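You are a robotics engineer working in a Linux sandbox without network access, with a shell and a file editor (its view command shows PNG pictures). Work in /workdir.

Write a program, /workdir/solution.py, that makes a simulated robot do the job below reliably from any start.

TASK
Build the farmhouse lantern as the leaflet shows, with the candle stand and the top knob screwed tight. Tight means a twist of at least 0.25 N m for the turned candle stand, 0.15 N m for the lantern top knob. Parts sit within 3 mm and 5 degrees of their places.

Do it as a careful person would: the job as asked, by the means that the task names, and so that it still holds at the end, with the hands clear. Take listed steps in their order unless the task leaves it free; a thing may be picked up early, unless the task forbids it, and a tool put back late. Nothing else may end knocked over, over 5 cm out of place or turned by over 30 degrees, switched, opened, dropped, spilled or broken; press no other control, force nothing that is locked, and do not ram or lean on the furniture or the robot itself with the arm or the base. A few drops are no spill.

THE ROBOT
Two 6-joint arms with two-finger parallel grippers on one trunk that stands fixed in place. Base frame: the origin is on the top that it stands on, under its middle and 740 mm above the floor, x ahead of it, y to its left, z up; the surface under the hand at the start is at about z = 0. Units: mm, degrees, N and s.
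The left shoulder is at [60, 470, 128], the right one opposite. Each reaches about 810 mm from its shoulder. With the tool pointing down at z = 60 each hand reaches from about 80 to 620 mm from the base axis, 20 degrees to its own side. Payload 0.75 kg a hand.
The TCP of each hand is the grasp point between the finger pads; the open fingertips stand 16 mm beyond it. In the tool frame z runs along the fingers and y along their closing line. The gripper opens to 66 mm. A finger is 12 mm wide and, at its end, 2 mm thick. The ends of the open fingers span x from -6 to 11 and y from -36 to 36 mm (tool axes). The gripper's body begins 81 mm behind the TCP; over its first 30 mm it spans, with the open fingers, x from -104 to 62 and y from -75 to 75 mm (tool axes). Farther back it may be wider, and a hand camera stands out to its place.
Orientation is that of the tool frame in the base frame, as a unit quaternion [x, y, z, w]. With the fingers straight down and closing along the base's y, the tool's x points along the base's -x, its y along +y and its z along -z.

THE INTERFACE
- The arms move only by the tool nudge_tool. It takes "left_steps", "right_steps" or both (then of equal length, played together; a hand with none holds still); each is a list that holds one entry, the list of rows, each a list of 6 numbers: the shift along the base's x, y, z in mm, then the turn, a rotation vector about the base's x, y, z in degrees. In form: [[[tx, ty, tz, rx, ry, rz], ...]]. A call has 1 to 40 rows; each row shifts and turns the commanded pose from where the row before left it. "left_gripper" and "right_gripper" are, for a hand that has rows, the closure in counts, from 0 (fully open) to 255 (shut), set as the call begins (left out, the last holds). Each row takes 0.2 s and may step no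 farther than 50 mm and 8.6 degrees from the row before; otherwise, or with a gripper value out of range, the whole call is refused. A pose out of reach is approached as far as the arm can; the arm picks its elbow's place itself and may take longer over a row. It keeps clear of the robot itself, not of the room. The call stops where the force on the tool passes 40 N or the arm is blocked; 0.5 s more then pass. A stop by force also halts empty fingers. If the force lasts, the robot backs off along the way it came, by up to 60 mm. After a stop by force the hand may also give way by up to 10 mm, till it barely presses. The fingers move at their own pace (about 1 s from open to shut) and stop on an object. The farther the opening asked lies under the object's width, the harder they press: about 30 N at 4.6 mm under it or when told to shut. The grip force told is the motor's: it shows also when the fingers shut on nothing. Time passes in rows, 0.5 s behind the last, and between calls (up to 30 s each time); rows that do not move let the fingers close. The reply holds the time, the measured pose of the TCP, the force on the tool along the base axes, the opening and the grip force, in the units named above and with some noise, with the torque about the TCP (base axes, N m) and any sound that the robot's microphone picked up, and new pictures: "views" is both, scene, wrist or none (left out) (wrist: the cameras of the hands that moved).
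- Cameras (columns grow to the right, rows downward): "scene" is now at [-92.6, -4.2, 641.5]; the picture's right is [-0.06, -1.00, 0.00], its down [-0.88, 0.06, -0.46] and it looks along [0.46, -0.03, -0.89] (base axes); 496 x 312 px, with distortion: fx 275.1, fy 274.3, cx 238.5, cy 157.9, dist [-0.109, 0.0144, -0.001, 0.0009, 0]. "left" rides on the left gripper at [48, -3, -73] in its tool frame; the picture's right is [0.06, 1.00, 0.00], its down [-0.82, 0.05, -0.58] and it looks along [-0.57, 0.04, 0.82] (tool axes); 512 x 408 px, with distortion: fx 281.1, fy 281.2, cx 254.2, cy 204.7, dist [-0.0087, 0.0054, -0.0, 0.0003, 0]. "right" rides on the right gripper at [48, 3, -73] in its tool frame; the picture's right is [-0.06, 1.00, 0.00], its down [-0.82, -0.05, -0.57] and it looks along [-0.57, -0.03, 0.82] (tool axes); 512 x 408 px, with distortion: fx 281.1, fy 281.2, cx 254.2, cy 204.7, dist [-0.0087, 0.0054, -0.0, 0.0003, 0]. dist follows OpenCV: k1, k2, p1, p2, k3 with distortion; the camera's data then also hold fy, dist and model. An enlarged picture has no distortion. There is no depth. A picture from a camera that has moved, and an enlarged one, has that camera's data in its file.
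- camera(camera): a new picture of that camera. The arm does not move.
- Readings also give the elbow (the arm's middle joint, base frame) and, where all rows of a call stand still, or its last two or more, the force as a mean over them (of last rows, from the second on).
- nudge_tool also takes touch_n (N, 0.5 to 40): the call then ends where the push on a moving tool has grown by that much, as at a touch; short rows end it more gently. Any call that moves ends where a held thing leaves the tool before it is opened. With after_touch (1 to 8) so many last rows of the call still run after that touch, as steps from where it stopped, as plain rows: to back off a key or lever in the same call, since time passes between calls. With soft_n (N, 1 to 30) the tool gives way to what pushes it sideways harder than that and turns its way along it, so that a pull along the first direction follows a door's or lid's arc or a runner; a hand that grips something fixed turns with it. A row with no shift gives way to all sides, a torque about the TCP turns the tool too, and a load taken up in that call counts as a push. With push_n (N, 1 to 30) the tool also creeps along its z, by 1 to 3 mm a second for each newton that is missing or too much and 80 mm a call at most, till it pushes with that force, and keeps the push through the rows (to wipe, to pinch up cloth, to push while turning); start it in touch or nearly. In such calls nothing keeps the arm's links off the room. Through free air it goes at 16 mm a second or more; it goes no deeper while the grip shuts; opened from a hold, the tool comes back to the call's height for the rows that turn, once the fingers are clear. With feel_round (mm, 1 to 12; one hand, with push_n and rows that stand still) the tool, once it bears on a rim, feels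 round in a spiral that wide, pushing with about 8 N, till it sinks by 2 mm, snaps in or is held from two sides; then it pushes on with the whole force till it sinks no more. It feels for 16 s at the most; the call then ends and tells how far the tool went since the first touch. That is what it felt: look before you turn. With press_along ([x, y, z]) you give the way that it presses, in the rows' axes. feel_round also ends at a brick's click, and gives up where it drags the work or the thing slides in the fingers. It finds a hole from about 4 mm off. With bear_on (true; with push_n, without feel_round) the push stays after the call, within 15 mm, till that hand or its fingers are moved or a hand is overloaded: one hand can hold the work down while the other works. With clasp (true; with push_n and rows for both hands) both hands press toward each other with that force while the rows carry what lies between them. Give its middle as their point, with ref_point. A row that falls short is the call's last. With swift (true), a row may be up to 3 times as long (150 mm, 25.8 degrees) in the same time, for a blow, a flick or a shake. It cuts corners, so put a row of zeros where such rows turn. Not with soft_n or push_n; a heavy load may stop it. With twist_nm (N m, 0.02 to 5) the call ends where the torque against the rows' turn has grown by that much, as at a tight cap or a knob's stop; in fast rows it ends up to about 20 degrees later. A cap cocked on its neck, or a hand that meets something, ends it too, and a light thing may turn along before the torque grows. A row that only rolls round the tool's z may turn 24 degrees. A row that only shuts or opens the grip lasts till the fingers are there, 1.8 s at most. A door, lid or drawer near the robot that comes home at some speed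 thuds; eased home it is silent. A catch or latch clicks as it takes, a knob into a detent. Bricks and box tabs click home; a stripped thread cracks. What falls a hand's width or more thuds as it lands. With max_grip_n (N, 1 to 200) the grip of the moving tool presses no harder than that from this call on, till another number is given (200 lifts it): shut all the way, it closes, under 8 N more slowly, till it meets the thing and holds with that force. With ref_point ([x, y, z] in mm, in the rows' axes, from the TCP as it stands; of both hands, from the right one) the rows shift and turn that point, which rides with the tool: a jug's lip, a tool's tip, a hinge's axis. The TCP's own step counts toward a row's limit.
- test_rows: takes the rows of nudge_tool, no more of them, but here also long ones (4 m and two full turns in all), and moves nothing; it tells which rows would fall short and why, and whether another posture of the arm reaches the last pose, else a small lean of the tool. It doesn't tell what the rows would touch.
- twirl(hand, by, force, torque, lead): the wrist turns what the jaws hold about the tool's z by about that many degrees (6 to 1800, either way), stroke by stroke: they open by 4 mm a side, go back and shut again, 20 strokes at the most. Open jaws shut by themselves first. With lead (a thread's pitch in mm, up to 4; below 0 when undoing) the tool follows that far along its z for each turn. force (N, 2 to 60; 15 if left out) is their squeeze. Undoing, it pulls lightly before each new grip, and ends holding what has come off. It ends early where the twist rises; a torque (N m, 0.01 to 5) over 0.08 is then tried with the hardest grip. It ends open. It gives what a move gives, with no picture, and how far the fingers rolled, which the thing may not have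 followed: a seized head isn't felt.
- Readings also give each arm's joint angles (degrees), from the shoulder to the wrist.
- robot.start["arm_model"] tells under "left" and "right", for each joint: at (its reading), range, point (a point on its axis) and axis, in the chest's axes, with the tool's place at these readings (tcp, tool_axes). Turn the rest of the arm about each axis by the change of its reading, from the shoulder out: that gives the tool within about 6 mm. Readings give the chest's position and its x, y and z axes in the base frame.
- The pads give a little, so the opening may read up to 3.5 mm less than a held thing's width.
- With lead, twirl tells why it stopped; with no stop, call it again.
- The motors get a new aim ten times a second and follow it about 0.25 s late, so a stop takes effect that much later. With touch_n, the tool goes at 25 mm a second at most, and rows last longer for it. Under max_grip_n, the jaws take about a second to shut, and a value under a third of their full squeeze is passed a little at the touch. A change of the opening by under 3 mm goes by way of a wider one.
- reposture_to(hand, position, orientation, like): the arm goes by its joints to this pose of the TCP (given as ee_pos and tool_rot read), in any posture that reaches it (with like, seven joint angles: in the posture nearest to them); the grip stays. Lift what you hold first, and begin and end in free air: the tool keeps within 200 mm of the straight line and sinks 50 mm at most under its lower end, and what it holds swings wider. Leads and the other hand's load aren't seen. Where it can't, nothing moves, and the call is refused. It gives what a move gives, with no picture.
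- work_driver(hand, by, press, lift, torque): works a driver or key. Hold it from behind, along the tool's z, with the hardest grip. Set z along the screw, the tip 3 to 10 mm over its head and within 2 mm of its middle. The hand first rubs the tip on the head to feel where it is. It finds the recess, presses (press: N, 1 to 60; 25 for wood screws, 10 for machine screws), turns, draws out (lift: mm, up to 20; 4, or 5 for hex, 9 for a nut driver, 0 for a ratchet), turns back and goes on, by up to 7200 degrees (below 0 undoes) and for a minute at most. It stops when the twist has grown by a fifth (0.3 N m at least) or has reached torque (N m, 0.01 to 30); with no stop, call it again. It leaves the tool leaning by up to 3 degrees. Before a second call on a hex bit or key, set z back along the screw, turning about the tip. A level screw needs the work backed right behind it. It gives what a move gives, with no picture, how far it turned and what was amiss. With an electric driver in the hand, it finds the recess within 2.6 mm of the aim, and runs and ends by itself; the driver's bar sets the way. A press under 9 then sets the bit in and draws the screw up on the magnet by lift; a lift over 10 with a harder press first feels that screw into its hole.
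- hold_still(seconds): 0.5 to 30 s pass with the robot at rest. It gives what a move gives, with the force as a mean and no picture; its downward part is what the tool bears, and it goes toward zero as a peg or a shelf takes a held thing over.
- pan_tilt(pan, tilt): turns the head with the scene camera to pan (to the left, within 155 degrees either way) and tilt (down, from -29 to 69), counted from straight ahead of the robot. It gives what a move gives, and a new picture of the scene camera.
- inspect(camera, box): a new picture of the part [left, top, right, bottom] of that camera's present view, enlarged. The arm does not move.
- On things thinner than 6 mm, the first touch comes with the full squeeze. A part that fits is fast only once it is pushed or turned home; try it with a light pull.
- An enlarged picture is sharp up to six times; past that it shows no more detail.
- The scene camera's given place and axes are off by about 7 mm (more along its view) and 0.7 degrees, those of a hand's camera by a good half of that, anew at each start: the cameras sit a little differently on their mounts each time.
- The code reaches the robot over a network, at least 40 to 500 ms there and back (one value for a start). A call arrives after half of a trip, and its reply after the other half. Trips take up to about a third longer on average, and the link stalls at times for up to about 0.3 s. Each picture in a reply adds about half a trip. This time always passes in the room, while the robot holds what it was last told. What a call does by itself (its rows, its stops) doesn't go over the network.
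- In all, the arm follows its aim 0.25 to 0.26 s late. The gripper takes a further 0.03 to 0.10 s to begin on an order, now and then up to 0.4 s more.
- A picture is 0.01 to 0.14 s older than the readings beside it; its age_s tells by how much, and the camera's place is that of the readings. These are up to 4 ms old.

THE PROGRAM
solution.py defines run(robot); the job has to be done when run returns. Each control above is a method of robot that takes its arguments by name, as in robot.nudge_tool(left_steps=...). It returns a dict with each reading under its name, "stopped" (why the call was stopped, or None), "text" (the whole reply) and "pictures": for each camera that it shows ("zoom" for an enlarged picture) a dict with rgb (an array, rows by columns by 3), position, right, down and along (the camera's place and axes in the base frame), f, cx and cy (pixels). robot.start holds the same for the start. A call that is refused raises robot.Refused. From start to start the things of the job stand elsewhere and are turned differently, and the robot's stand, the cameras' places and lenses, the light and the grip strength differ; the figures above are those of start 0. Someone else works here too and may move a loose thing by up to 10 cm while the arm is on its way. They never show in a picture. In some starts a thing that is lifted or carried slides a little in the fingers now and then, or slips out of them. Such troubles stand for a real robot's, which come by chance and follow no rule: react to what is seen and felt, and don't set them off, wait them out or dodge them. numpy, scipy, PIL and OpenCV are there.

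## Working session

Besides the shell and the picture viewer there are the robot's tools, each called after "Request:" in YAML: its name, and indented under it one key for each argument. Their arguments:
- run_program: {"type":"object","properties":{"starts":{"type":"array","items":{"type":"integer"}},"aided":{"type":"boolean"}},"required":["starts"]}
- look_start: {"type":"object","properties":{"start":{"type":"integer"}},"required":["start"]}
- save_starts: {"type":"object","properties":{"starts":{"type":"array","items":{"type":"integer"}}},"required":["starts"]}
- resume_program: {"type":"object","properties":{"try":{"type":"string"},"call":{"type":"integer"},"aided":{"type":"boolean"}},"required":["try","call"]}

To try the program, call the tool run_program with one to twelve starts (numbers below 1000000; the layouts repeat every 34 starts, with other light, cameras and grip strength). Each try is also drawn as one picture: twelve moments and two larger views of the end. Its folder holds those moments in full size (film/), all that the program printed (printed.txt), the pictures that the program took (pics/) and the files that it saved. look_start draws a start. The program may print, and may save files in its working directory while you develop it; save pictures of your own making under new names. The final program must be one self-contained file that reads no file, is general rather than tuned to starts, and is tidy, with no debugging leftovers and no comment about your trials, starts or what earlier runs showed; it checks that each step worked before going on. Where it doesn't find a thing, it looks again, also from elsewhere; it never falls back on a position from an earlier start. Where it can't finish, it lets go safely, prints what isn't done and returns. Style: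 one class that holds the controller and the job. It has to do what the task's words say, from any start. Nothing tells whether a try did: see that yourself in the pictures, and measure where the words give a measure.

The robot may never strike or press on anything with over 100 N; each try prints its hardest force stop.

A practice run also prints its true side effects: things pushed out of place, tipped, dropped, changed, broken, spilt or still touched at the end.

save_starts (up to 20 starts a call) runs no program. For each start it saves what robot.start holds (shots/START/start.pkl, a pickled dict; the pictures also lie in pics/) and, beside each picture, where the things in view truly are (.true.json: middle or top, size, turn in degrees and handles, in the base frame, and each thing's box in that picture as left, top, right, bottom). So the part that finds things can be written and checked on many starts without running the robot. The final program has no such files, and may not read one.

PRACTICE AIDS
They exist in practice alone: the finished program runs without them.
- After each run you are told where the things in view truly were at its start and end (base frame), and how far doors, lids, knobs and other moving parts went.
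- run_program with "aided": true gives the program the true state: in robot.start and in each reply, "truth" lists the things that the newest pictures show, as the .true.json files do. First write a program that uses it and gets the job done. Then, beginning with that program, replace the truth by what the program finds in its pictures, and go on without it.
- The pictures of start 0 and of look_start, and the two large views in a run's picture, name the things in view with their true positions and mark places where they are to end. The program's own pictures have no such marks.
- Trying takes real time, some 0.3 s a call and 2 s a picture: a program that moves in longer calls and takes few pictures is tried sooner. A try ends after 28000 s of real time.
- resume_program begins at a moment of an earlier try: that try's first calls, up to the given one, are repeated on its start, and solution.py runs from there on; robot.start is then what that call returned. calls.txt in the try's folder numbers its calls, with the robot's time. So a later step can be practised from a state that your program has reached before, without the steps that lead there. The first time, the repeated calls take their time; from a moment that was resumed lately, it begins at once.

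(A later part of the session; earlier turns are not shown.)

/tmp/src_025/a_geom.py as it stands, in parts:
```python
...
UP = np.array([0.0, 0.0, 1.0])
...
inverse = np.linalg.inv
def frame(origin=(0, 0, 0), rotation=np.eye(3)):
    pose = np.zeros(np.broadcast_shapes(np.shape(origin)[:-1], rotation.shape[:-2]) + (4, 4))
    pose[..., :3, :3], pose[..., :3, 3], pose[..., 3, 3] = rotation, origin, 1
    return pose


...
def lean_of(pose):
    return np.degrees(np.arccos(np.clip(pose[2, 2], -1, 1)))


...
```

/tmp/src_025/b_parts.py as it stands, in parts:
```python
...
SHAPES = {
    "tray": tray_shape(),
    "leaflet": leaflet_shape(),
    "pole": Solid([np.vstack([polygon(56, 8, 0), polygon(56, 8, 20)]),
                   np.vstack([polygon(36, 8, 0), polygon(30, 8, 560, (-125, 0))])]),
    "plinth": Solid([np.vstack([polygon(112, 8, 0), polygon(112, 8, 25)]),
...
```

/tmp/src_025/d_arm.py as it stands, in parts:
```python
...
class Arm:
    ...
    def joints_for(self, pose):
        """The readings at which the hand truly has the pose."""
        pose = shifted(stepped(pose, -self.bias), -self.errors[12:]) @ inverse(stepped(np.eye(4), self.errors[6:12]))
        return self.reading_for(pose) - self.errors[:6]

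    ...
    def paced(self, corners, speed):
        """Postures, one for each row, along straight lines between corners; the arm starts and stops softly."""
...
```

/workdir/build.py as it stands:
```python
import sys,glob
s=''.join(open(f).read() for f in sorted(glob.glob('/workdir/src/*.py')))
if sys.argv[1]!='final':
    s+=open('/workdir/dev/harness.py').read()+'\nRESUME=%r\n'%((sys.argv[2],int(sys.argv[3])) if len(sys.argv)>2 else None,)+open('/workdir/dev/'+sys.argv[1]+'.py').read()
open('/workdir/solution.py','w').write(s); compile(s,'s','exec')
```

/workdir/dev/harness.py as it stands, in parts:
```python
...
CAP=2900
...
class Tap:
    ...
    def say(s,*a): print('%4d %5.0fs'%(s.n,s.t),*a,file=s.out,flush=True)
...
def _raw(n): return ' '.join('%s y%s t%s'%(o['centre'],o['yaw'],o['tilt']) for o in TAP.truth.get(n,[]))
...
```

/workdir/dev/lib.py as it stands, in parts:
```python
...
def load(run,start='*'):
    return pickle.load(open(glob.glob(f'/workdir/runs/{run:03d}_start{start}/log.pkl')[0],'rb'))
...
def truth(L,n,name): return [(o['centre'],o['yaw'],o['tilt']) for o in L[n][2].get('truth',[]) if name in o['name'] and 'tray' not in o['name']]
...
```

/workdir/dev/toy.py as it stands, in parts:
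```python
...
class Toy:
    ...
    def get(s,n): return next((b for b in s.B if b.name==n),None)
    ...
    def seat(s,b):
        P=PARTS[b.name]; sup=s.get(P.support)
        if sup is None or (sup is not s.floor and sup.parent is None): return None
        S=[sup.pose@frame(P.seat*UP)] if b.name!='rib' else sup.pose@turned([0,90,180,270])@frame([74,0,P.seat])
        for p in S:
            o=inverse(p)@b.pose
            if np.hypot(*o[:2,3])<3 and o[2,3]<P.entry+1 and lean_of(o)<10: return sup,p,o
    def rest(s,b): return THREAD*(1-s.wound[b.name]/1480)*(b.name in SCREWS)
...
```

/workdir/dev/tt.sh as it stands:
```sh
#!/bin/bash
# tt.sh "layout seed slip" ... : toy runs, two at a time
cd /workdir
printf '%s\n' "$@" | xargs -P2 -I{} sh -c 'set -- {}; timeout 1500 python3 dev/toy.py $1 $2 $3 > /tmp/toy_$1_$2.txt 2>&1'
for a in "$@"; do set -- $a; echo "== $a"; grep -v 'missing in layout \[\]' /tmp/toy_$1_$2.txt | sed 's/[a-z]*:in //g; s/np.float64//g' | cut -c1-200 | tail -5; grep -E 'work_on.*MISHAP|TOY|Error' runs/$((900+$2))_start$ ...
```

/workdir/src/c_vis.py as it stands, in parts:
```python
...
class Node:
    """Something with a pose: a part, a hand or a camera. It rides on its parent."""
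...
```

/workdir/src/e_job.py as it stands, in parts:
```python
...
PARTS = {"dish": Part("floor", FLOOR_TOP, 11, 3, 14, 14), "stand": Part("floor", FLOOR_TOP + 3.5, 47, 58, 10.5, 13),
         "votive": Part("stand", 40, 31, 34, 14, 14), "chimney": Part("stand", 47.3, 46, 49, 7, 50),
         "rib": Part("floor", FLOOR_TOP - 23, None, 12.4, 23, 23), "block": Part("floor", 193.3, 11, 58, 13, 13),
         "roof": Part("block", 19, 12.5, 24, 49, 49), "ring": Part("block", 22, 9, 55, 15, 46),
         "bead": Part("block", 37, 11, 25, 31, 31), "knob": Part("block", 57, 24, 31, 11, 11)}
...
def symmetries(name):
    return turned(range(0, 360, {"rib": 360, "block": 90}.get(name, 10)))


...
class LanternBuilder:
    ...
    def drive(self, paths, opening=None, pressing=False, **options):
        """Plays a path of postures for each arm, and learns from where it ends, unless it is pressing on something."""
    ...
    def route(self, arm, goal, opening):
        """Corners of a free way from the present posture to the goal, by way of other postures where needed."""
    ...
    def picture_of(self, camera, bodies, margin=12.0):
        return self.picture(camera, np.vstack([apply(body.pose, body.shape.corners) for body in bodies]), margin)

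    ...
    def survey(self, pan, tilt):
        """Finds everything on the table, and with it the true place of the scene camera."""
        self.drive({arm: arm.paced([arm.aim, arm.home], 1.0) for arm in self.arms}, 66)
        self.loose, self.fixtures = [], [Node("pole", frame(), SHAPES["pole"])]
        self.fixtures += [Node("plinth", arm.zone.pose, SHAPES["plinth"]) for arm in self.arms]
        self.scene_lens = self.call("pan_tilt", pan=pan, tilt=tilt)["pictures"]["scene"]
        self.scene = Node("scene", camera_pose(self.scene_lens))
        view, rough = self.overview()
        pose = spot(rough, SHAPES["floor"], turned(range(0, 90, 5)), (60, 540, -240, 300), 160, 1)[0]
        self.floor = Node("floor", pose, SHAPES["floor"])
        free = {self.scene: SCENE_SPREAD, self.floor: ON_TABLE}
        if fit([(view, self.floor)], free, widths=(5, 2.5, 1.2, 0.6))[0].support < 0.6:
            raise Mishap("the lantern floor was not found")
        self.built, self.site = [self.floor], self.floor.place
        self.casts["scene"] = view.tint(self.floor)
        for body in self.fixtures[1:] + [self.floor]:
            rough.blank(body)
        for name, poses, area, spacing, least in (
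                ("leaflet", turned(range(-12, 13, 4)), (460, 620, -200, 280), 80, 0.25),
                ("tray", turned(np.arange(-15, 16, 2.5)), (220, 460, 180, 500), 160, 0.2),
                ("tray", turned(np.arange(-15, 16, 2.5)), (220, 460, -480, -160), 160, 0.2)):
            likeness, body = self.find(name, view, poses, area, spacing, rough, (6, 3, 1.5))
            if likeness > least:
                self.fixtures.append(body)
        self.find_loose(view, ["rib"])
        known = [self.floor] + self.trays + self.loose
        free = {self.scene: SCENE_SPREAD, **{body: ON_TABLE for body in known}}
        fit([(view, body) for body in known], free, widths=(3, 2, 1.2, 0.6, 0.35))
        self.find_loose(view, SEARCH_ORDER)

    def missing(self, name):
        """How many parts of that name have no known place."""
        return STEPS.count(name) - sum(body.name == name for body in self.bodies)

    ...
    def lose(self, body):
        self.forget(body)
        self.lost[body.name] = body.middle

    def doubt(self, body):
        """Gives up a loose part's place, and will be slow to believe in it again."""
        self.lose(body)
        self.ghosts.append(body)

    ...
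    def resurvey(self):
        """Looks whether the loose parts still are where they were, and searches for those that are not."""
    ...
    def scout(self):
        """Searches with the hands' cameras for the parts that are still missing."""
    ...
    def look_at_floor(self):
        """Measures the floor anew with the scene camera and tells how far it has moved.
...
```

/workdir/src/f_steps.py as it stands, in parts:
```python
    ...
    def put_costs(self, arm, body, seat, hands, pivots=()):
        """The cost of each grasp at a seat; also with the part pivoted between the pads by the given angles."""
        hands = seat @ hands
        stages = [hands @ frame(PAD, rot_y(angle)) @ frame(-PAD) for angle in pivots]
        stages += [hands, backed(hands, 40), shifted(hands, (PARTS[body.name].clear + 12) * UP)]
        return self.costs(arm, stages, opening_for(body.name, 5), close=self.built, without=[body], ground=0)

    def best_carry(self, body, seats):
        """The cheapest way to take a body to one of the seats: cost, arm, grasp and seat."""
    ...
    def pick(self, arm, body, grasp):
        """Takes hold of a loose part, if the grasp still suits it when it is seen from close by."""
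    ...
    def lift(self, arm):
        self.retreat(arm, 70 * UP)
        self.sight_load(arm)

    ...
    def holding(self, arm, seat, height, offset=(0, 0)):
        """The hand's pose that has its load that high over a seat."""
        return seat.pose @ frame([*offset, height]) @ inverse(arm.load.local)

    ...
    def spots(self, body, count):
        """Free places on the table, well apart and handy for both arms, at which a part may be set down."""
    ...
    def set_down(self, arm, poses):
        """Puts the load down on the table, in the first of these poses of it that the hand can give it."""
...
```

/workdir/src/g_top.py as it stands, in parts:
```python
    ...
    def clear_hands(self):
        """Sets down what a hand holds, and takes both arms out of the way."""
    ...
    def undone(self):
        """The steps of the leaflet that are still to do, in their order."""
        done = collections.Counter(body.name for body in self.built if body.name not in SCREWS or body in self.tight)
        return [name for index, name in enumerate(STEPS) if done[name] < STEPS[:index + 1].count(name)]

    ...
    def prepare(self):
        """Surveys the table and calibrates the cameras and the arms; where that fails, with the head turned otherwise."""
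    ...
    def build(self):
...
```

View /workdir/pics/m.png

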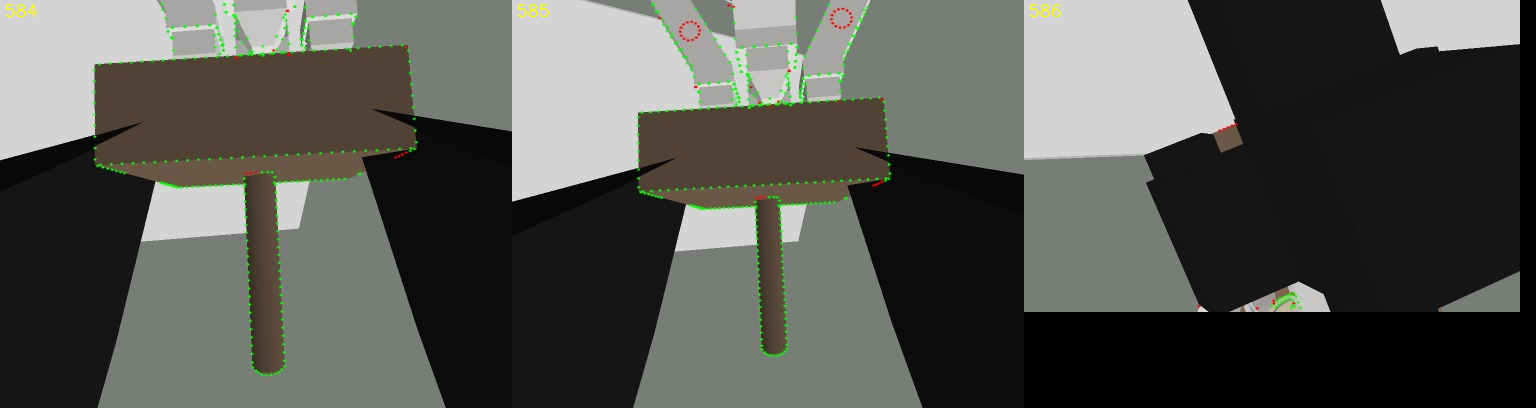

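```bash
cd /workdir && sed -i 's/np.hypot(\*o\[:2,3\])<3 and/np.hypot(*o[:2,3])<5.5 and/' dev/toy.py && python3 - <<'E'
import json,glob
F={}
for k in range(17):
    for f in glob.glob(f'shots/{k}/pics/*scene*.true.json'):
        J=json.load(open(f)); J=J if isinstance(J,list) else J.get('things',J)
        for o in J:
            if o['name']=='lantern floor': F[k]=o['centre'][:2]
print(F)
open('dev/x7.py','w').write('FLOORS=%r\n'%F+'''
def layout(b):
    c=TAP.truth['floor'][0]['centre'][:2]
    return min(FLOORS,key=lambda k:np.linalg.norm(np.subtract(FLOORS[k],c)))
def drops(b,names,seed):
    b.prepare(); rng=np.random.default_rng(seed)
    for name in names:
        if time.time()-TAP.t0>1750: break
        try:
            body=next((x for x in b.loose if x.name==name),None)
            if body is None: continue
            z={'dish':29,'stand':33,'votive':73,'chimney':80,'block':193,'roof':212,'ring':215,'bead':230,'knob':250}.get(name)
            seats=b.seats('rib') if z is None else [Node(name,frame(z*UP),parent=b.floor)]
            cost,arm,grasp,seat=b.best_carry(body,seats)
            if arm is None: continue
            b.pick(arm,body,grasp); b.lift(arm); turns=symmetries(name)
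            seat.local=seat.local@turns[b.put_costs(arm,body,seat.pose,turns@inverse(body.local)).argmin()]
            path=arm.paced(b.route(arm,arm.joints_for(b.holding(arm,seat,PARTS[name].clear+19)),arm.opening),.8)
            k=max(int(rng.uniform(.05,.6)*len(path)),1); b.drive({arm:path[:k]})
            TAP.say('DROP',name,'from',body.place,'lean %.0f'%lean_of(body.pose),k,len(path))
            arm.load=None; b.drive({arm:path[k:k+6]},min(arm.opening+9,66)); b.lose(body); arm.aim=arm.joints
        except Mishap as e: TAP.say('DROP failed',name,e)
        for attempt in range(3):
            try:
                b.clear_hands(); b.look_at_floor(); b.resurvey(); b.scout()
                if not attempt: TAP.say('LANDED',name,_raw(name))
                found=[x for x in b.loose if x.name==name]
                if not found: break
                body=found[-1]; spots=b.spots(body,5)
                cost,arm,grasp,seat=b.best_carry(body,[Node(name,p) for p in spots])
                if arm is None: b.doubt(body); continue
                b.pick(arm,body,grasp); b.lift(arm); b.set_down(arm,[seat.pose]); b.clear_hands(); b.picture_of(b.scene,[body]); TAP.say('RIGHTED',name,body.middle,_raw(name)); break
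            except Mishap as e: TAP.say('RETRY',name,e)
        b.lost.pop(name,None)
        if b.missing(name): b.fixtures.append(Node(name,frame([2000,0,0]),SHAPES[name]))
def main(b):
    k=layout(b)
    if k==7: drops(b,['votive','knob','rib','block','bead','stand','chimney','roof','ring','dish'],1)
    elif k==8: drops(b,['bead','chimney','stand','roof','knob','rib','votive','block','dish','ring'],2)
    elif k==10: drops(b,['roof','block','ring','rib','dish','knob','chimney','bead','votive','stand'],3)
    else: b.build(); print('undone',b.undone())
''')
E
timeout 100 python3 dev/toy.py 7 3 0 x7; grep -E 'DROP|LANDED|RIGHTED|RETRY|Error|TOY' runs/903_start7/trace.txt | cut -c1-150 | head; python3 build.py x7
```

```text
{0: [384.0, 6.0], 1: [392.0, -12.0], 2: [287.0, 127.0], 3: [180.0, -90.0], 4: [303.0, 66.0], 5: [333.0, 87.0], 6: [311.0, 9.0], 7: [368.0, 125.0], 8: [404.0, 39.0], 9: [263.0, 11.0], 10: [334.0, 93.0], 11: [379.0, 90.0], 12: [393.0, -23.0], 13: [389.0, 54.0], 14: [344.0, 146.0], 15: [372.0, -6.0], 16: [233.0, 89.0]}
missing in layout []
EXC KeyError('floor')
world: dish:OUT votive:OUT chimney:OUT rib:OUT rib:OUT rib:OUT rib:OUT block:OUT roof:OUT ring:OUT bead:OUT stand:OUT knob:OUT {} t 0 cpu 1
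KeyError: 'floor'
```

```bash
cd /workdir && sed -i "s/^def layout(b):/def layout(b):\n    if 'K' in globals(): return K/" dev/x7.py && timeout 110 python3 dev/toy.py 7 3 0 x7; grep -E 'DROP|LANDED|RIGHTED|RETRY|Error|TOY' runs/903_start7/trace.txt | cut -c1-150 | head; python3 build.py x7
```

```text
  59   130s DROP votive from [ 554.3 -163.6   73.2] lean 15 7 24
  59   130s    TOY set votive [ 546.7 -154.3  100.4] [ 546.7 -154.3   28.5] 0.0
  74   138s LANDED votive [547.0, -154.0, 28.0] y-50 t0
  99   172s    TOY set votive [149.5  32.7  26. ] [149.5  32.7  28.5] 0.0
 103   182s RIGHTED votive [160.   30.   28.5] [149.0, 33.0, 28.0] y-24 t0
 113   199s DROP knob from [495.  319.4 188.2] lean 2 13 24
 113   199s    TOY set knob [484.9 322.4 207.7] [484.9 322.4  24. ] 0.0
 128   206s LANDED knob [485.0, 322.0, 24.0] y52 t0
 140   234s    TOY set knob [239.1  32.9  17.5] [239.1  32.9  20. ] 0.0
 144   243s RIGHTED knob [250.  30.  20.] [239.0, 33.0, 20.0] y62 t0
```

Request:
run_program:
  starts: [1,2,3,4,6,9,7,8,10]
  aided: true

```text
start 1: the program ran to its end; ended at 2072 s after 1028 calls; force stops 0; side effects: none; picture: runs/026_start1/film.png
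truly, at the start (base frame, mm): lantern floor middle [392.0, -12.0, 22.0], turned -85.0 degrees; small glass dish middle [182.0, -115.0, 8.0], turned 94.0 degrees; flameless votive middle [282.0, -381.0, 33.0], turned -13.0 degrees; glass chimney middle [389.0, -175.0, 31.0], turned 148.0 degrees; lantern rib middle [370.0, 366.0, 13.0], turned -90.0 degrees; lantern rib middle [378.0, 319.0, 13.0], turned -90.0 degrees; lantern rib middle [370.0, 272.0, 13.0], turned -90.0 degrees; lantern rib middle [378.0, 225.0, 13.0], turned -90.0 degrees; lantern crown block middle [350.0, -255.0, 38.0], turned -90.0 degrees; tin lantern roof middle [411.0, -517.0, 9.0], turned -8.0 degrees; boxwood ring middle [60.0, -121.0, 7.0], turned 83.0 degrees; large spacer bead middle [164.0, -382.0, 10.0], turned 92.0 degrees; turned candle stand middle [461.0, -366.0, 31.0], turned -91.0 degrees; lantern top knob middle [175.0, 232.0, 20.0], turned 81.0 degrees; lantern parts tray middle [370.0, -335.0, 7.0], turned -90.0 degrees; lantern rib tray middle [370.0, 295.0, 7.0], turned -90.0 degrees
truly, at the end (base frame, mm): lantern floor middle [351.0, 10.0, 22.0], turned 75.0 degrees; small glass dish middle [350.0, 10.0, 37.0], turned 41.0 degrees; flameless votive middle [350.0, 11.0, 101.0], turned 158.0 degrees; glass chimney middle [350.0, 10.0, 111.0], turned 5.0 degrees; lantern rib middle [340.0, -34.0, 106.0], turned -105.0 degrees; lantern rib middle [307.0, 22.0, 106.0], turned 165.0 degrees; lantern rib middle [363.0, 55.0, 106.0], turned 75.0 degrees; lantern rib middle [396.0, -1.0, 106.0], turned -15.0 degrees; lantern crown block middle [351.0, 10.0, 227.0], turned -105.0 degrees; tin lantern roof middle [351.0, 10.0, 222.0], turned -4.0 degrees; boxwood ring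 middle [352.0, 10.0, 223.0], turned 30.0 degrees; large spacer bead middle [352.0, 10.0, 241.0], turned 136.0 degrees; turned candle stand middle [351.0, 10.0, 60.0], turned 93.0 degrees; lantern top knob middle [351.0, 11.0, 271.0], turned 76.0 degrees; lantern parts tray middle [370.0, -335.0, 7.0], turned -90.0 degrees; lantern rib tray middle [370.0, 295.0, 7.0], turned -90.0 degrees
undone []

start 2: the program ran to its end; ended at 2028 s after 880 calls; force stops 0; side effects: none; picture: runs/026_start2/film.png
truly, at the start (base frame, mm): lantern floor middle [287.0, 127.0, 22.0], turned -173.0 degrees; small glass dish middle [474.0, -249.0, 12.0], turned 167.0 degrees; flameless votive middle [388.0, -75.0, 29.0], turned 10.0 degrees; glass chimney middle [370.0, -240.0, 35.0], turned 0.0 degrees; lantern rib middle [370.0, 466.0, 13.0], turned -90.0 degrees; lantern rib middle [378.0, 419.0, 13.0], turned -90.0 degrees; lantern rib middle [370.0, 372.0, 13.0], turned -90.0 degrees; lantern rib middle [378.0, 325.0, 13.0], turned -90.0 degrees; lantern crown block middle [350.0, -155.0, 38.0], turned -90.0 degrees; tin lantern roof middle [278.0, -263.0, 13.0], turned -111.0 degrees; boxwood ring middle [310.0, -433.0, 7.0], turned -35.0 degrees; large spacer bead middle [560.0, -351.0, 10.0], turned -10.0 degrees; turned candle stand middle [196.0, -35.0, 27.0], turned -118.0 degrees; lantern top knob middle [164.0, 268.0, 20.0], turned 18.0 degrees; lantern parts tray middle [370.0, -235.0, 7.0], turned -90.0 degrees; lantern rib tray middle [370.0, 395.0, 7.0], turned -90.0 degrees
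truly, at the end (base frame, mm): lantern floor middle [283.0, 119.0, 22.0], turned 45.0 degrees; small glass dish middle [283.0, 119.0, 37.0], turned 63.0 degrees; flameless votive middle [282.0, 119.0, 101.0], turned -29.0 degrees; glass chimney middle [283.0, 118.0, 111.0], turned -151.0 degrees; lantern rib middle [315.0, 86.0, 106.0], turned -45.0 degrees; lantern rib middle [251.0, 152.0, 106.0], turned 134.0 degrees; lantern rib middle [250.0, 87.0, 106.0], turned -136.0 degrees; lantern rib middle [316.0, 151.0, 106.0], turned 44.0 degrees; lantern crown block middle [283.0, 119.0, 227.0], turned -137.0 degrees; tin lantern roof middle [283.0, 120.0, 222.0], turned 179.0 degrees; boxwood ring middle [282.0, 121.0, 223.0], turned 34.0 degrees; large spacer bead middle [283.0, 120.0, 241.0], turned -146.0 degrees; turned candle stand middle [283.0, 119.0, 60.0], turned 68.0 degrees; lantern top knob middle [283.0, 119.0, 271.0], turned 14.0 degrees; lantern rib tray middle [370.0, 395.0, 7.0], turned -90.0 degrees
undone []

start 3: the program ran to its end; ended at 1321 s after 691 calls; force stops 0; side effects: lantern ring is still touched; picture: runs/026_start3/film.png
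truly, at the start (base frame, mm): lantern floor middle [180.0, -90.0, 22.0], turned -101.0 degrees; small glass dish middle [458.0, -320.0, 12.0], turned 0.0 degrees; flameless votive middle [423.0, -227.0, 29.0], turned -109.0 degrees; glass chimney middle [310.0, -436.0, 35.0], turned -143.0 degrees; lantern rib middle [370.0, 316.0, 13.0], turned -90.0 degrees; lantern rib middle [378.0, 269.0, 13.0], turned -90.0 degrees; lantern rib middle [370.0, 222.0, 13.0], turned -90.0 degrees; lantern rib middle [378.0, 175.0, 13.0], turned -90.0 degrees; lantern crown block middle [358.0, -120.0, 34.0], turned -12.0 degrees; tin lantern roof middle [359.0, -572.0, 9.0], turned 87.0 degrees; boxwood ring middle [327.0, -316.0, 11.0], turned -22.0 degrees; large spacer bead middle [451.0, -76.0, 10.0], turned -73.0 degrees; turned candle stand middle [483.0, -484.0, 31.0], turned 160.0 degrees; lantern top knob middle [127.0, 86.0, 20.0], turned 16.0 degrees; lantern parts tray middle [370.0, -385.0, 7.0], turned -90.0 degrees; lantern rib tray middle [370.0, 245.0, 7.0], turned -90.0 degrees
truly, at the end (base frame, mm): lantern floor middle [197.0, -56.0, 22.0], turned -62.0 degrees; small glass dish middle [196.0, -55.0, 37.0], turned 113.0 degrees; flameless votive middle [197.0, -55.0, 101.0], turned -107.0 degrees; glass chimney middle [197.0, -56.0, 111.0], turned -20.0 degrees; lantern rib middle [176.0, -15.0, 106.0], turned 118.0 degrees; lantern rib middle [238.0, -34.0, 106.0], turned 28.0 degrees; lantern rib middle [218.0, -97.0, 106.0], turned -62.0 degrees; lantern rib middle [156.0, -77.0, 106.0], turned -152.0 degrees; lantern crown block middle [197.0, -56.0, 227.0], turned 28.0 degrees; tin lantern roof middle [197.0, -56.0, 222.0], turned 105.0 degrees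; boxwood ring middle [185.0, -83.0, 391.0], turned -77.0 degrees; large spacer bead middle [451.0, -76.0, 10.0], turned -73.0 degrees; turned candle stand middle [197.0, -56.0, 60.0], turned -96.0 degrees; lantern top knob middle [127.0, 86.0, 20.0], turned 16.0 degrees
Giving up: the ring cannot be set down. Not done: ring, bead, knob.
undone ['ring', 'bead', 'knob']

start 4: the program ran to its end; ended at 1696 s after 948 calls; force stops 0; side effects: lantern bead is still touched; picture: runs/026_start4/film.png
truly, at the start (base frame, mm): lantern floor middle [303.0, 66.0, 22.0], turned -142.0 degrees; small glass dish middle [458.0, -170.0, 12.0], turned 0.0 degrees; flameless votive middle [170.0, -362.0, 29.0], turned -15.0 degrees; glass chimney middle [107.0, -168.0, 31.0], turned 105.0 degrees; lantern rib middle [360.0, 431.0, 13.0], turned -90.0 degrees; lantern rib middle [369.0, 384.0, 13.0], turned -90.0 degrees; lantern rib middle [361.0, 337.0, 13.0], turned -90.0 degrees; lantern rib middle [369.0, 290.0, 13.0], turned -90.0 degrees; lantern crown block middle [350.0, -155.0, 38.0], turned -90.0 degrees; tin lantern roof middle [309.0, -266.0, 13.0], turned -147.0 degrees; boxwood ring middle [357.0, -401.0, 7.0], turned 168.0 degrees; large spacer bead middle [646.0, -240.0, 10.0], turned -123.0 degrees; turned candle stand middle [446.0, -296.0, 31.0], turned -15.0 degrees; lantern top knob middle [373.0, 535.0, 20.0], turned -114.0 degrees; lantern parts tray middle [370.0, -235.0, 7.0], turned -90.0 degrees; lantern leaflet middle [643.0, 60.0, 133.0], turned -89.0 degrees
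truly, at the end (base frame, mm): lantern floor middle [280.0, 94.0, 22.0], turned 119.0 degrees; small glass dish middle [280.0, 93.0, 37.0], turned -15.0 degrees; flameless votive middle [280.0, 94.0, 101.0], turned 82.0 degrees; glass chimney middle [279.0, 94.0, 111.0], turned 48.0 degrees; lantern rib middle [302.0, 54.0, 106.0], turned -61.0 degrees; lantern rib middle [258.0, 134.0, 106.0], turned 119.0 degrees; lantern rib middle [240.0, 72.0, 106.0], turned -151.0 degrees; lantern rib middle [320.0, 116.0, 106.0], turned 29.0 degrees; lantern crown block middle [280.0, 94.0, 227.0], turned 29.0 degrees; tin lantern roof middle [280.0, 94.0, 222.0], turned -27.0 degrees; boxwood ring middle [280.0, 96.0, 223.0], turned -172.0 degrees; large spacer bead middle [276.0, 78.0, 460.0], turned -144.0 degrees; turned candle stand middle [280.0, 94.0, 60.0], turned -96.0 degrees; lantern top knob middle [373.0, 535.0, 20.0], turned -114.0 degrees; lantern rib tray middle [361.0, 360.0, 7.0], turned -90.0 degrees
Giving up: the bead cannot be set down. Not done: bead, knob.
undone ['bead', 'knob']

start 6: the program ran to its end; ended at 2316 s after 1264 calls; force stops 2, the hardest at 47 N; side effects: none; picture: runs/026_start6/film.png
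truly, at the start (base frame, mm): lantern floor middle [311.0, 9.0, 22.0], turned 168.0 degrees; small glass dish middle [447.0, -260.0, 12.0], turned 86.0 degrees; flameless votive middle [346.0, -140.0, 29.0], turned -75.0 degrees; glass chimney middle [62.0, -128.0, 31.0], turned 173.0 degrees; lantern rib middle [370.0, 366.0, 13.0], turned -90.0 degrees; lantern rib middle [378.0, 319.0, 13.0], turned -90.0 degrees; lantern rib middle [370.0, 272.0, 13.0], turned -90.0 degrees; lantern rib middle [378.0, 225.0, 13.0], turned -90.0 degrees; lantern crown block middle [302.0, -263.0, 38.0], turned 21.0 degrees; tin lantern roof middle [273.0, -409.0, 13.0], turned 0.0 degrees; boxwood ring middle [308.0, -550.0, 7.0], turned -163.0 degrees; large spacer bead middle [72.0, -284.0, 10.0], turned 126.0 degrees; turned candle stand middle [449.0, -429.0, 31.0], turned -82.0 degrees; lantern top knob middle [176.0, 178.0, 20.0], turned 117.0 degrees; lantern parts tray middle [370.0, -335.0, 7.0], turned -90.0 degrees; lantern leaflet middle [639.0, -20.0, 133.0], turned -90.0 degrees
truly, at the end (base frame, mm): lantern floor middle [285.0, 34.0, 22.0], turned 0.0 degrees; small glass dish middle [286.0, 34.0, 37.0], turned -6.0 degrees; flameless votive middle [286.0, 33.0, 101.0], turned -173.0 degrees; glass chimney middle [285.0, 34.0, 111.0], turned 87.0 degrees; lantern rib middle [286.0, -11.0, 106.0], turned -90.0 degrees; lantern rib middle [286.0, 78.0, 106.0], turned 90.0 degrees; lantern rib middle [241.0, 33.0, 106.0], turned 180.0 degrees; lantern rib middle [330.0, 33.0, 106.0], turned 0.0 degrees; lantern crown block middle [170.0, 167.0, 34.0], turned 33.0 degrees; tin lantern roof middle [170.0, 166.0, 29.0], turned 122.0 degrees; boxwood ring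 middle [169.0, 165.0, 30.0], turned -59.0 degrees; turned candle stand middle [285.0, 34.0, 60.0], turned 149.0 degrees; lantern top knob middle [170.0, 167.0, 85.0], turned -17.0 degrees; lantern parts tray middle [370.0, -335.0, 7.0], turned -90.0 degrees; lantern rib tray middle [373.0, 296.0, 7.0], turned -90.0 degrees
EXC TimeoutError('cap')

start 9: the program ran to its end; ended at 2159 s after 1122 calls; force stops 0; side effects: none; picture: runs/026_start9/film.png
truly, at the start (base frame, mm): lantern floor middle [263.0, 11.0, 22.0], turned -166.0 degrees; small glass dish middle [408.0, -270.0, 12.0], turned 0.0 degrees; flameless votive middle [599.0, -274.0, 29.0], turned -176.0 degrees; glass chimney middle [278.0, -155.0, 31.0], turned 86.0 degrees; lantern rib middle [320.0, 366.0, 13.0], turned -90.0 degrees; lantern rib middle [328.0, 319.0, 13.0], turned -90.0 degrees; lantern rib middle [320.0, 272.0, 13.0], turned -90.0 degrees; lantern rib middle [328.0, 225.0, 13.0], turned -90.0 degrees; lantern crown block middle [298.0, -284.0, 38.0], turned 146.0 degrees; tin lantern roof middle [219.0, -424.0, 13.0], turned -120.0 degrees; boxwood ring middle [380.0, -170.0, 7.0], turned -55.0 degrees; large spacer bead middle [445.0, -89.0, 10.0], turned 24.0 degrees; turned candle stand middle [204.0, -308.0, 31.0], turned -136.0 degrees; lantern top knob middle [222.0, 498.0, 20.0], turned 40.0 degrees; lantern parts tray middle [320.0, -335.0, 7.0], turned -90.0 degrees; lantern rib tray middle [320.0, 295.0, 7.0], turned -90.0 degrees
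truly, at the end (base frame, mm): lantern floor middle [293.0, 38.0, 22.0], turned 8.0 degrees; small glass dish middle [293.0, 37.0, 37.0], turned -139.0 degrees; flameless votive middle [293.0, 38.0, 101.0], turned 28.0 degrees; glass chimney middle [292.0, 38.0, 111.0], turned -29.0 degrees; lantern rib middle [300.0, -6.0, 106.0], turned -82.0 degrees; lantern rib middle [249.0, 32.0, 106.0], turned -172.0 degrees; lantern rib middle [287.0, 82.0, 106.0], turned 98.0 degrees; lantern rib middle [337.0, 44.0, 106.0], turned 8.0 degrees; lantern crown block middle [280.0, 475.0, 34.0], turned 41.0 degrees; tin lantern roof middle [282.0, 474.0, 35.0], turned -131.0 degrees; boxwood ring middle [273.0, 481.0, 28.0], turned 43.0 degrees; large spacer bead middle [264.0, 487.0, 27.0], turned -131.0 degrees; turned candle stand middle [293.0, 38.0, 60.0], turned 36.0 degrees; lantern top knob middle [241.0, 504.0, 18.0], turned 151.0 degrees; lantern parts tray middle [320.0, -335.0, 7.0], turned -90.0 degrees; lantern rib tray middle [319.0, 292.0, 7.0], turned -90.0 degrees
EXC TimeoutError('cap')

start 7: the program ran to its end; ended at 1079 s after 439 calls; force stops 0; side effects: none; picture: runs/026_start7/film.png
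truly, at the start (base frame, mm): lantern floor middle [368.0, 125.0, 22.0], turned -10.0 degrees; small glass dish middle [458.0, -170.0, 12.0], turned 0.0 degrees; flameless votive middle [571.0, -281.0, 29.0], turned -41.0 degrees; glass chimney middle [175.0, -291.0, 31.0], turned -120.0 degrees; lantern rib middle [370.0, 466.0, 13.0], turned -90.0 degrees; lantern rib middle [378.0, 419.0, 13.0], turned -90.0 degrees; lantern rib middle [370.0, 372.0, 13.0], turned -90.0 degrees; lantern rib middle [378.0, 325.0, 13.0], turned -90.0 degrees; lantern crown block middle [350.0, -155.0, 38.0], turned -90.0 degrees; tin lantern roof middle [238.0, -58.0, 9.0], turned -112.0 degrees; boxwood ring middle [195.0, 142.0, 7.0], turned -38.0 degrees; large spacer bead middle [405.0, -22.0, 10.0], turned -73.0 degrees; turned candle stand middle [446.0, -327.0, 31.0], turned -46.0 degrees; lantern top knob middle [427.0, 594.0, 20.0], turned 89.0 degrees; lantern parts tray middle [370.0, -235.0, 7.0], turned -90.0 degrees; lantern rib tray middle [370.0, 395.0, 7.0], turned -90.0 degrees
truly, at the end (base frame, mm): lantern floor middle [368.0, 125.0, 22.0], turned -10.0 degrees; small glass dish middle [458.0, -169.0, 12.0], turned 0.0 degrees; flameless votive middle [548.0, -216.0, 33.0], turned -54.0 degrees; glass chimney middle [250.0, 38.0, 31.0], turned -69.0 degrees; lantern rib middle [370.0, 466.0, 13.0], turned -90.0 degrees; lantern rib middle [378.0, 419.0, 13.0], turned -90.0 degrees; lantern rib middle [370.0, 372.0, 13.0], turned -90.0 degrees; lantern rib middle [347.0, 289.0, 12.0], turned -114.0 degrees; lantern crown block middle [259.0, -28.0, 43.0], turned 155.0 degrees; tin lantern roof middle [236.0, -59.0, 9.0], turned -111.0 degrees; boxwood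 ring middle [195.0, 142.0, 7.0], turned -38.0 degrees; large spacer bead middle [341.0, -26.0, 10.0], turned 12.0 degrees; turned candle stand middle [459.0, -26.0, 27.0], turned 100.0 degrees; lantern top knob middle [160.0, 36.0, 20.0], turned -75.0 degrees; lantern rib tray middle [370.0, 395.0, 7.0], turned -90.0 degrees

start 8: the program ran to its end; ended at 1146 s after 462 calls; force stops 0; side effects: none; picture: runs/026_start8/film.png
truly, at the start (base frame, mm): lantern floor middle [404.0, 39.0, 22.0], turned -17.0 degrees; small glass dish middle [369.0, -201.0, 12.0], turned 1.0 degrees; flameless votive middle [158.0, -205.0, 33.0], turned -143.0 degrees; glass chimney middle [554.0, -336.0, 31.0], turned 51.0 degrees; lantern rib middle [313.0, 390.0, 13.0], turned -87.0 degrees; lantern rib middle [324.0, 344.0, 13.0], turned -87.0 degrees; lantern rib middle [318.0, 297.0, 13.0], turned -87.0 degrees; lantern rib middle [328.0, 250.0, 13.0], turned -87.0 degrees; lantern crown block middle [182.0, 47.0, 34.0], turned -4.0 degrees; tin lantern roof middle [331.0, -477.0, 9.0], turned -127.0 degrees; boxwood ring middle [177.0, -359.0, 11.0], turned -160.0 degrees; large spacer bead middle [113.0, 7.0, 10.0], turned -101.0 degrees; turned candle stand middle [279.0, -245.0, 31.0], turned 92.0 degrees; lantern top knob middle [203.0, 530.0, 20.0], turned 96.0 degrees; lantern parts tray middle [282.0, -267.0, 7.0], turned -89.0 degrees; lantern leaflet middle [638.0, 28.0, 133.0], turned -90.0 degrees
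truly, at the end (base frame, mm): lantern floor middle [404.0, 39.0, 22.0], turned -17.0 degrees; small glass dish middle [369.0, -201.0, 12.0], turned 1.0 degrees; flameless votive middle [283.0, -264.0, 21.0], turned 30.0 degrees; glass chimney middle [566.0, -235.0, 25.0], turned -1.0 degrees; lantern rib middle [313.0, 390.0, 13.0], turned -87.0 degrees; lantern rib middle [324.0, 344.0, 13.0], turned -87.0 degrees; lantern rib middle [318.0, 297.0, 13.0], turned -87.0 degrees; lantern rib middle [314.0, 253.0, 20.0], turned 172.0 degrees; lantern crown block middle [182.0, 47.0, 34.0], turned -4.0 degrees; tin lantern roof middle [240.0, -209.0, 13.0], turned -105.0 degrees; boxwood ring middle [177.0, -359.0, 11.0], turned -160.0 degrees; large spacer bead middle [239.0, -59.0, 10.0], turned -112.0 degrees; turned candle stand middle [138.0, -58.0, 27.0], turned 106.0 degrees; lantern top knob middle [281.0, 1.0, 15.0], turned 88.0 degrees; lantern rib tray middle [317.0, 319.0, 7.0], turned -87.0 degrees; lantern parts tray middle [282.0, -267.0, 7.0], turned -89.0 degrees

start 10: the program ran to its end; ended at 1357 s after 535 calls; force stops 0; side effects: none; picture: runs/026_start10/film.png
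truly, at the start (base frame, mm): lantern floor middle [334.0, 93.0, 22.0], turned -66.0 degrees; small glass dish middle [458.0, -170.0, 12.0], turned 0.0 degrees; flameless votive middle [96.0, -14.0, 29.0], turned -15.0 degrees; glass chimney middle [88.0, -120.0, 31.0], turned 162.0 degrees; lantern rib middle [370.0, 466.0, 13.0], turned -90.0 degrees; lantern rib middle [378.0, 419.0, 13.0], turned -90.0 degrees; lantern rib middle [370.0, 372.0, 13.0], turned -90.0 degrees; lantern rib middle [378.0, 325.0, 13.0], turned -90.0 degrees; lantern crown block middle [307.0, -157.0, 38.0], turned -27.0 degrees; tin lantern roof middle [387.0, -289.0, 13.0], turned -7.0 degrees; boxwood ring middle [50.0, -224.0, 7.0], turned -145.0 degrees; large spacer bead middle [616.0, -152.0, 10.0], turned 103.0 degrees; turned candle stand middle [492.0, -325.0, 31.0], turned -9.0 degrees; lantern top knob middle [108.0, 262.0, 20.0], turned 19.0 degrees; lantern parts tray middle [370.0, -235.0, 7.0], turned -90.0 degrees; lantern leaflet middle [642.0, 103.0, 133.0], turned -91.0 degrees
truly, at the end (base frame, mm): lantern floor middle [334.0, 93.0, 22.0], turned -66.0 degrees; small glass dish middle [124.0, -239.0, 8.0], turned 3.0 degrees; flameless votive middle [193.0, 8.0, 47.0], turned 7.0 degrees; glass chimney middle [128.0, 117.0, 31.0], turned 77.0 degrees; lantern rib middle [370.0, 466.0, 13.0], turned -90.0 degrees; lantern rib middle [378.0, 419.0, 13.0], turned -90.0 degrees; lantern rib middle [370.0, 372.0, 13.0], turned -90.0 degrees; lantern rib middle [448.0, 192.0, 17.0], turned 108.0 degrees; lantern crown block middle [457.0, -32.0, 34.0], turned -45.0 degrees; tin lantern roof middle [186.0, 1.0, 9.0], turned -6.0 degrees; boxwood ring middle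 [303.0, -211.0, 11.0], turned 12.0 degrees; large spacer bead middle [276.0, -31.0, 10.0], turned 30.0 degrees; turned candle stand middle [425.0, -213.0, 31.0], turned -129.0 degrees; lantern top knob middle [154.0, -94.0, 20.0], turned -73.0 degrees; lantern rib tray middle [370.0, 395.0, 7.0], turned -90.0 degrees
```

```bash
cd /workdir; cp -r src /tmp/src_026; for k in 1 2 3 4 6 9; do echo "== $k"; grep -E 'CHECK|END' runs/026_start$k/trace.txt | awk '{printf "%s@%s(%s) ", $5,$1,$2} END{print $0}' | cut -c1-420; grep -E 'work_on.*MISHAP|recover.*MISHAP' runs/026_start$k/trace.txt | sed -E 's/ +/ /g' | cut -c1-130 | awk '{k=$0; sub(/^ ?[0-9]+ [0-9]+s/,"",k); if(k!=p) print; p=k}' | head -12; done
```

```text
== 1
dish@86(191s) stand@126(248s) stand@211(469s) votive@245(518s) chimney@281(566s) rib@313(623s) rib@344(682s) rib@386(788s) rib@445(940s) block@479(1000s) roof@512(1054s) ring@666(1304s) bead@716(1402s) knob@782(1502s) knob@1002(2033s) 2570s@1028(2072s) 1028  2072s END real 2570s cpu 323s rss 313 MB
 525 1086s work_on ring MISHAP the ring cannot be put in place as it is held 
 600 1203s work_on ring MISHAP the ring has turned too far in the fingers 
== 2
dish@89(218s) stand@124(281s) stand@188(491s) votive@217(538s) chimney@257(612s) rib@288(678s) rib@332(781s) rib@373(879s) rib@417(995s) block@451(1075s) roof@481(1133s) ring@536(1266s) bead@638(1448s) knob@731(1626s) knob@859(1995s) 2535s@880(2026s)  880  2026s END real 2535s cpu 295s rss 322 MB
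 571 1334s work_on bead MISHAP the bead has turned too far in the fingers 
== 3
dish@87(192s) stand@125(245s) stand@189(434s) votive@219(475s) chimney@271(552s) rib@305(610s) rib@355(723s) rib@437(876s) rib@513(1059s) block@544(1113s) roof@582(1175s) 1785s@691(1321s)  691  1321s END real 1785s cpu 259s rss 317 MB
 379 793s work_on rib MISHAP no free way for the right arm 
 381 803s recover MISHAP no free way for the right arm 
 610 1219s work_on ring MISHAP the ring has turned too far in the fingers 
 671 1296s recover MISHAP the ring cannot be set down 
== 4
dish@85(187s) stand@124(241s) stand@192(440s) votive@228(496s) chimney@268(561s) rib@299(611s) rib@328(665s) rib@372(754s) rib@433(880s) block@615(1177s) roof@649(1236s) ring@879(1593s) 2184s@948(1696s)  948  1696s END real 2184s cpu 320s rss 322 MB
 529 1049s work_on block MISHAP the block does not go in 
 693 1327s work_on ring MISHAP the ring has turned too far in the fingers 
 924 1665s work_on bead MISHAP the bead has turned too far in the fingers 
 926 1668s recover MISHAP the bead cannot be set down 
== 6
dish@84(180s) stand@121(234s) stand@188(429s) votive@219(476s) chimney@254(531s) rib@283(579s) rib@324(673s) rib@366(773s) rib@408(869s) block@439(926s) roof@473(982s) ring@986(1766s) bead@1021(1827s) 2904s@1264(2316s) 1264  2316s END real 2904s cpu 558s rss 340 MB
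 483 1003s work_on ring MISHAP the ring cannot be put in place as it is held 
 536 1099s work_on ring MISHAP the ring is not where it was 
 587 1168s work_on ring MISHAP the ring has turned too far in the fingers 
 918 1674s work_on ring MISHAP the ring cannot be put in place as it is held 
1109 1970s work_on knob MISHAP the knob does not go in 
1113 1982s recover MISHAP the left hand met something 
1116 1989s recover MISHAP the left arm met something on its way 
1120 1998s recover MISHAP the knob slipped out of the fingers 
1194 2165s work_on block MISHAP the block is not where it was 
1232 2244s work_on block MISHAP no hand can take the block to its place 
1261 2303s work_on block MISHAP the block is not where it was 
== 9
dish@89(188s) stand@151(270s) stand@218(466s) votive@250(515s) chimney@300(580s) rib@331(639s) rib@364(706s) rib@409(816s) rib@469(976s) block@498(1031s) roof@535(1099s) ring@589(1205s) bead@689(1366s) 2900s@1122(2158s) 1122  2158s END real 2900s cpu 512s rss 332 MB
 98 206s work_on stand MISHAP the stand slipped out of the fingers 
 783 1516s work_on knob MISHAP the knob does not go in 
1010 1939s work_on block MISHAP the block is not where it was 
```

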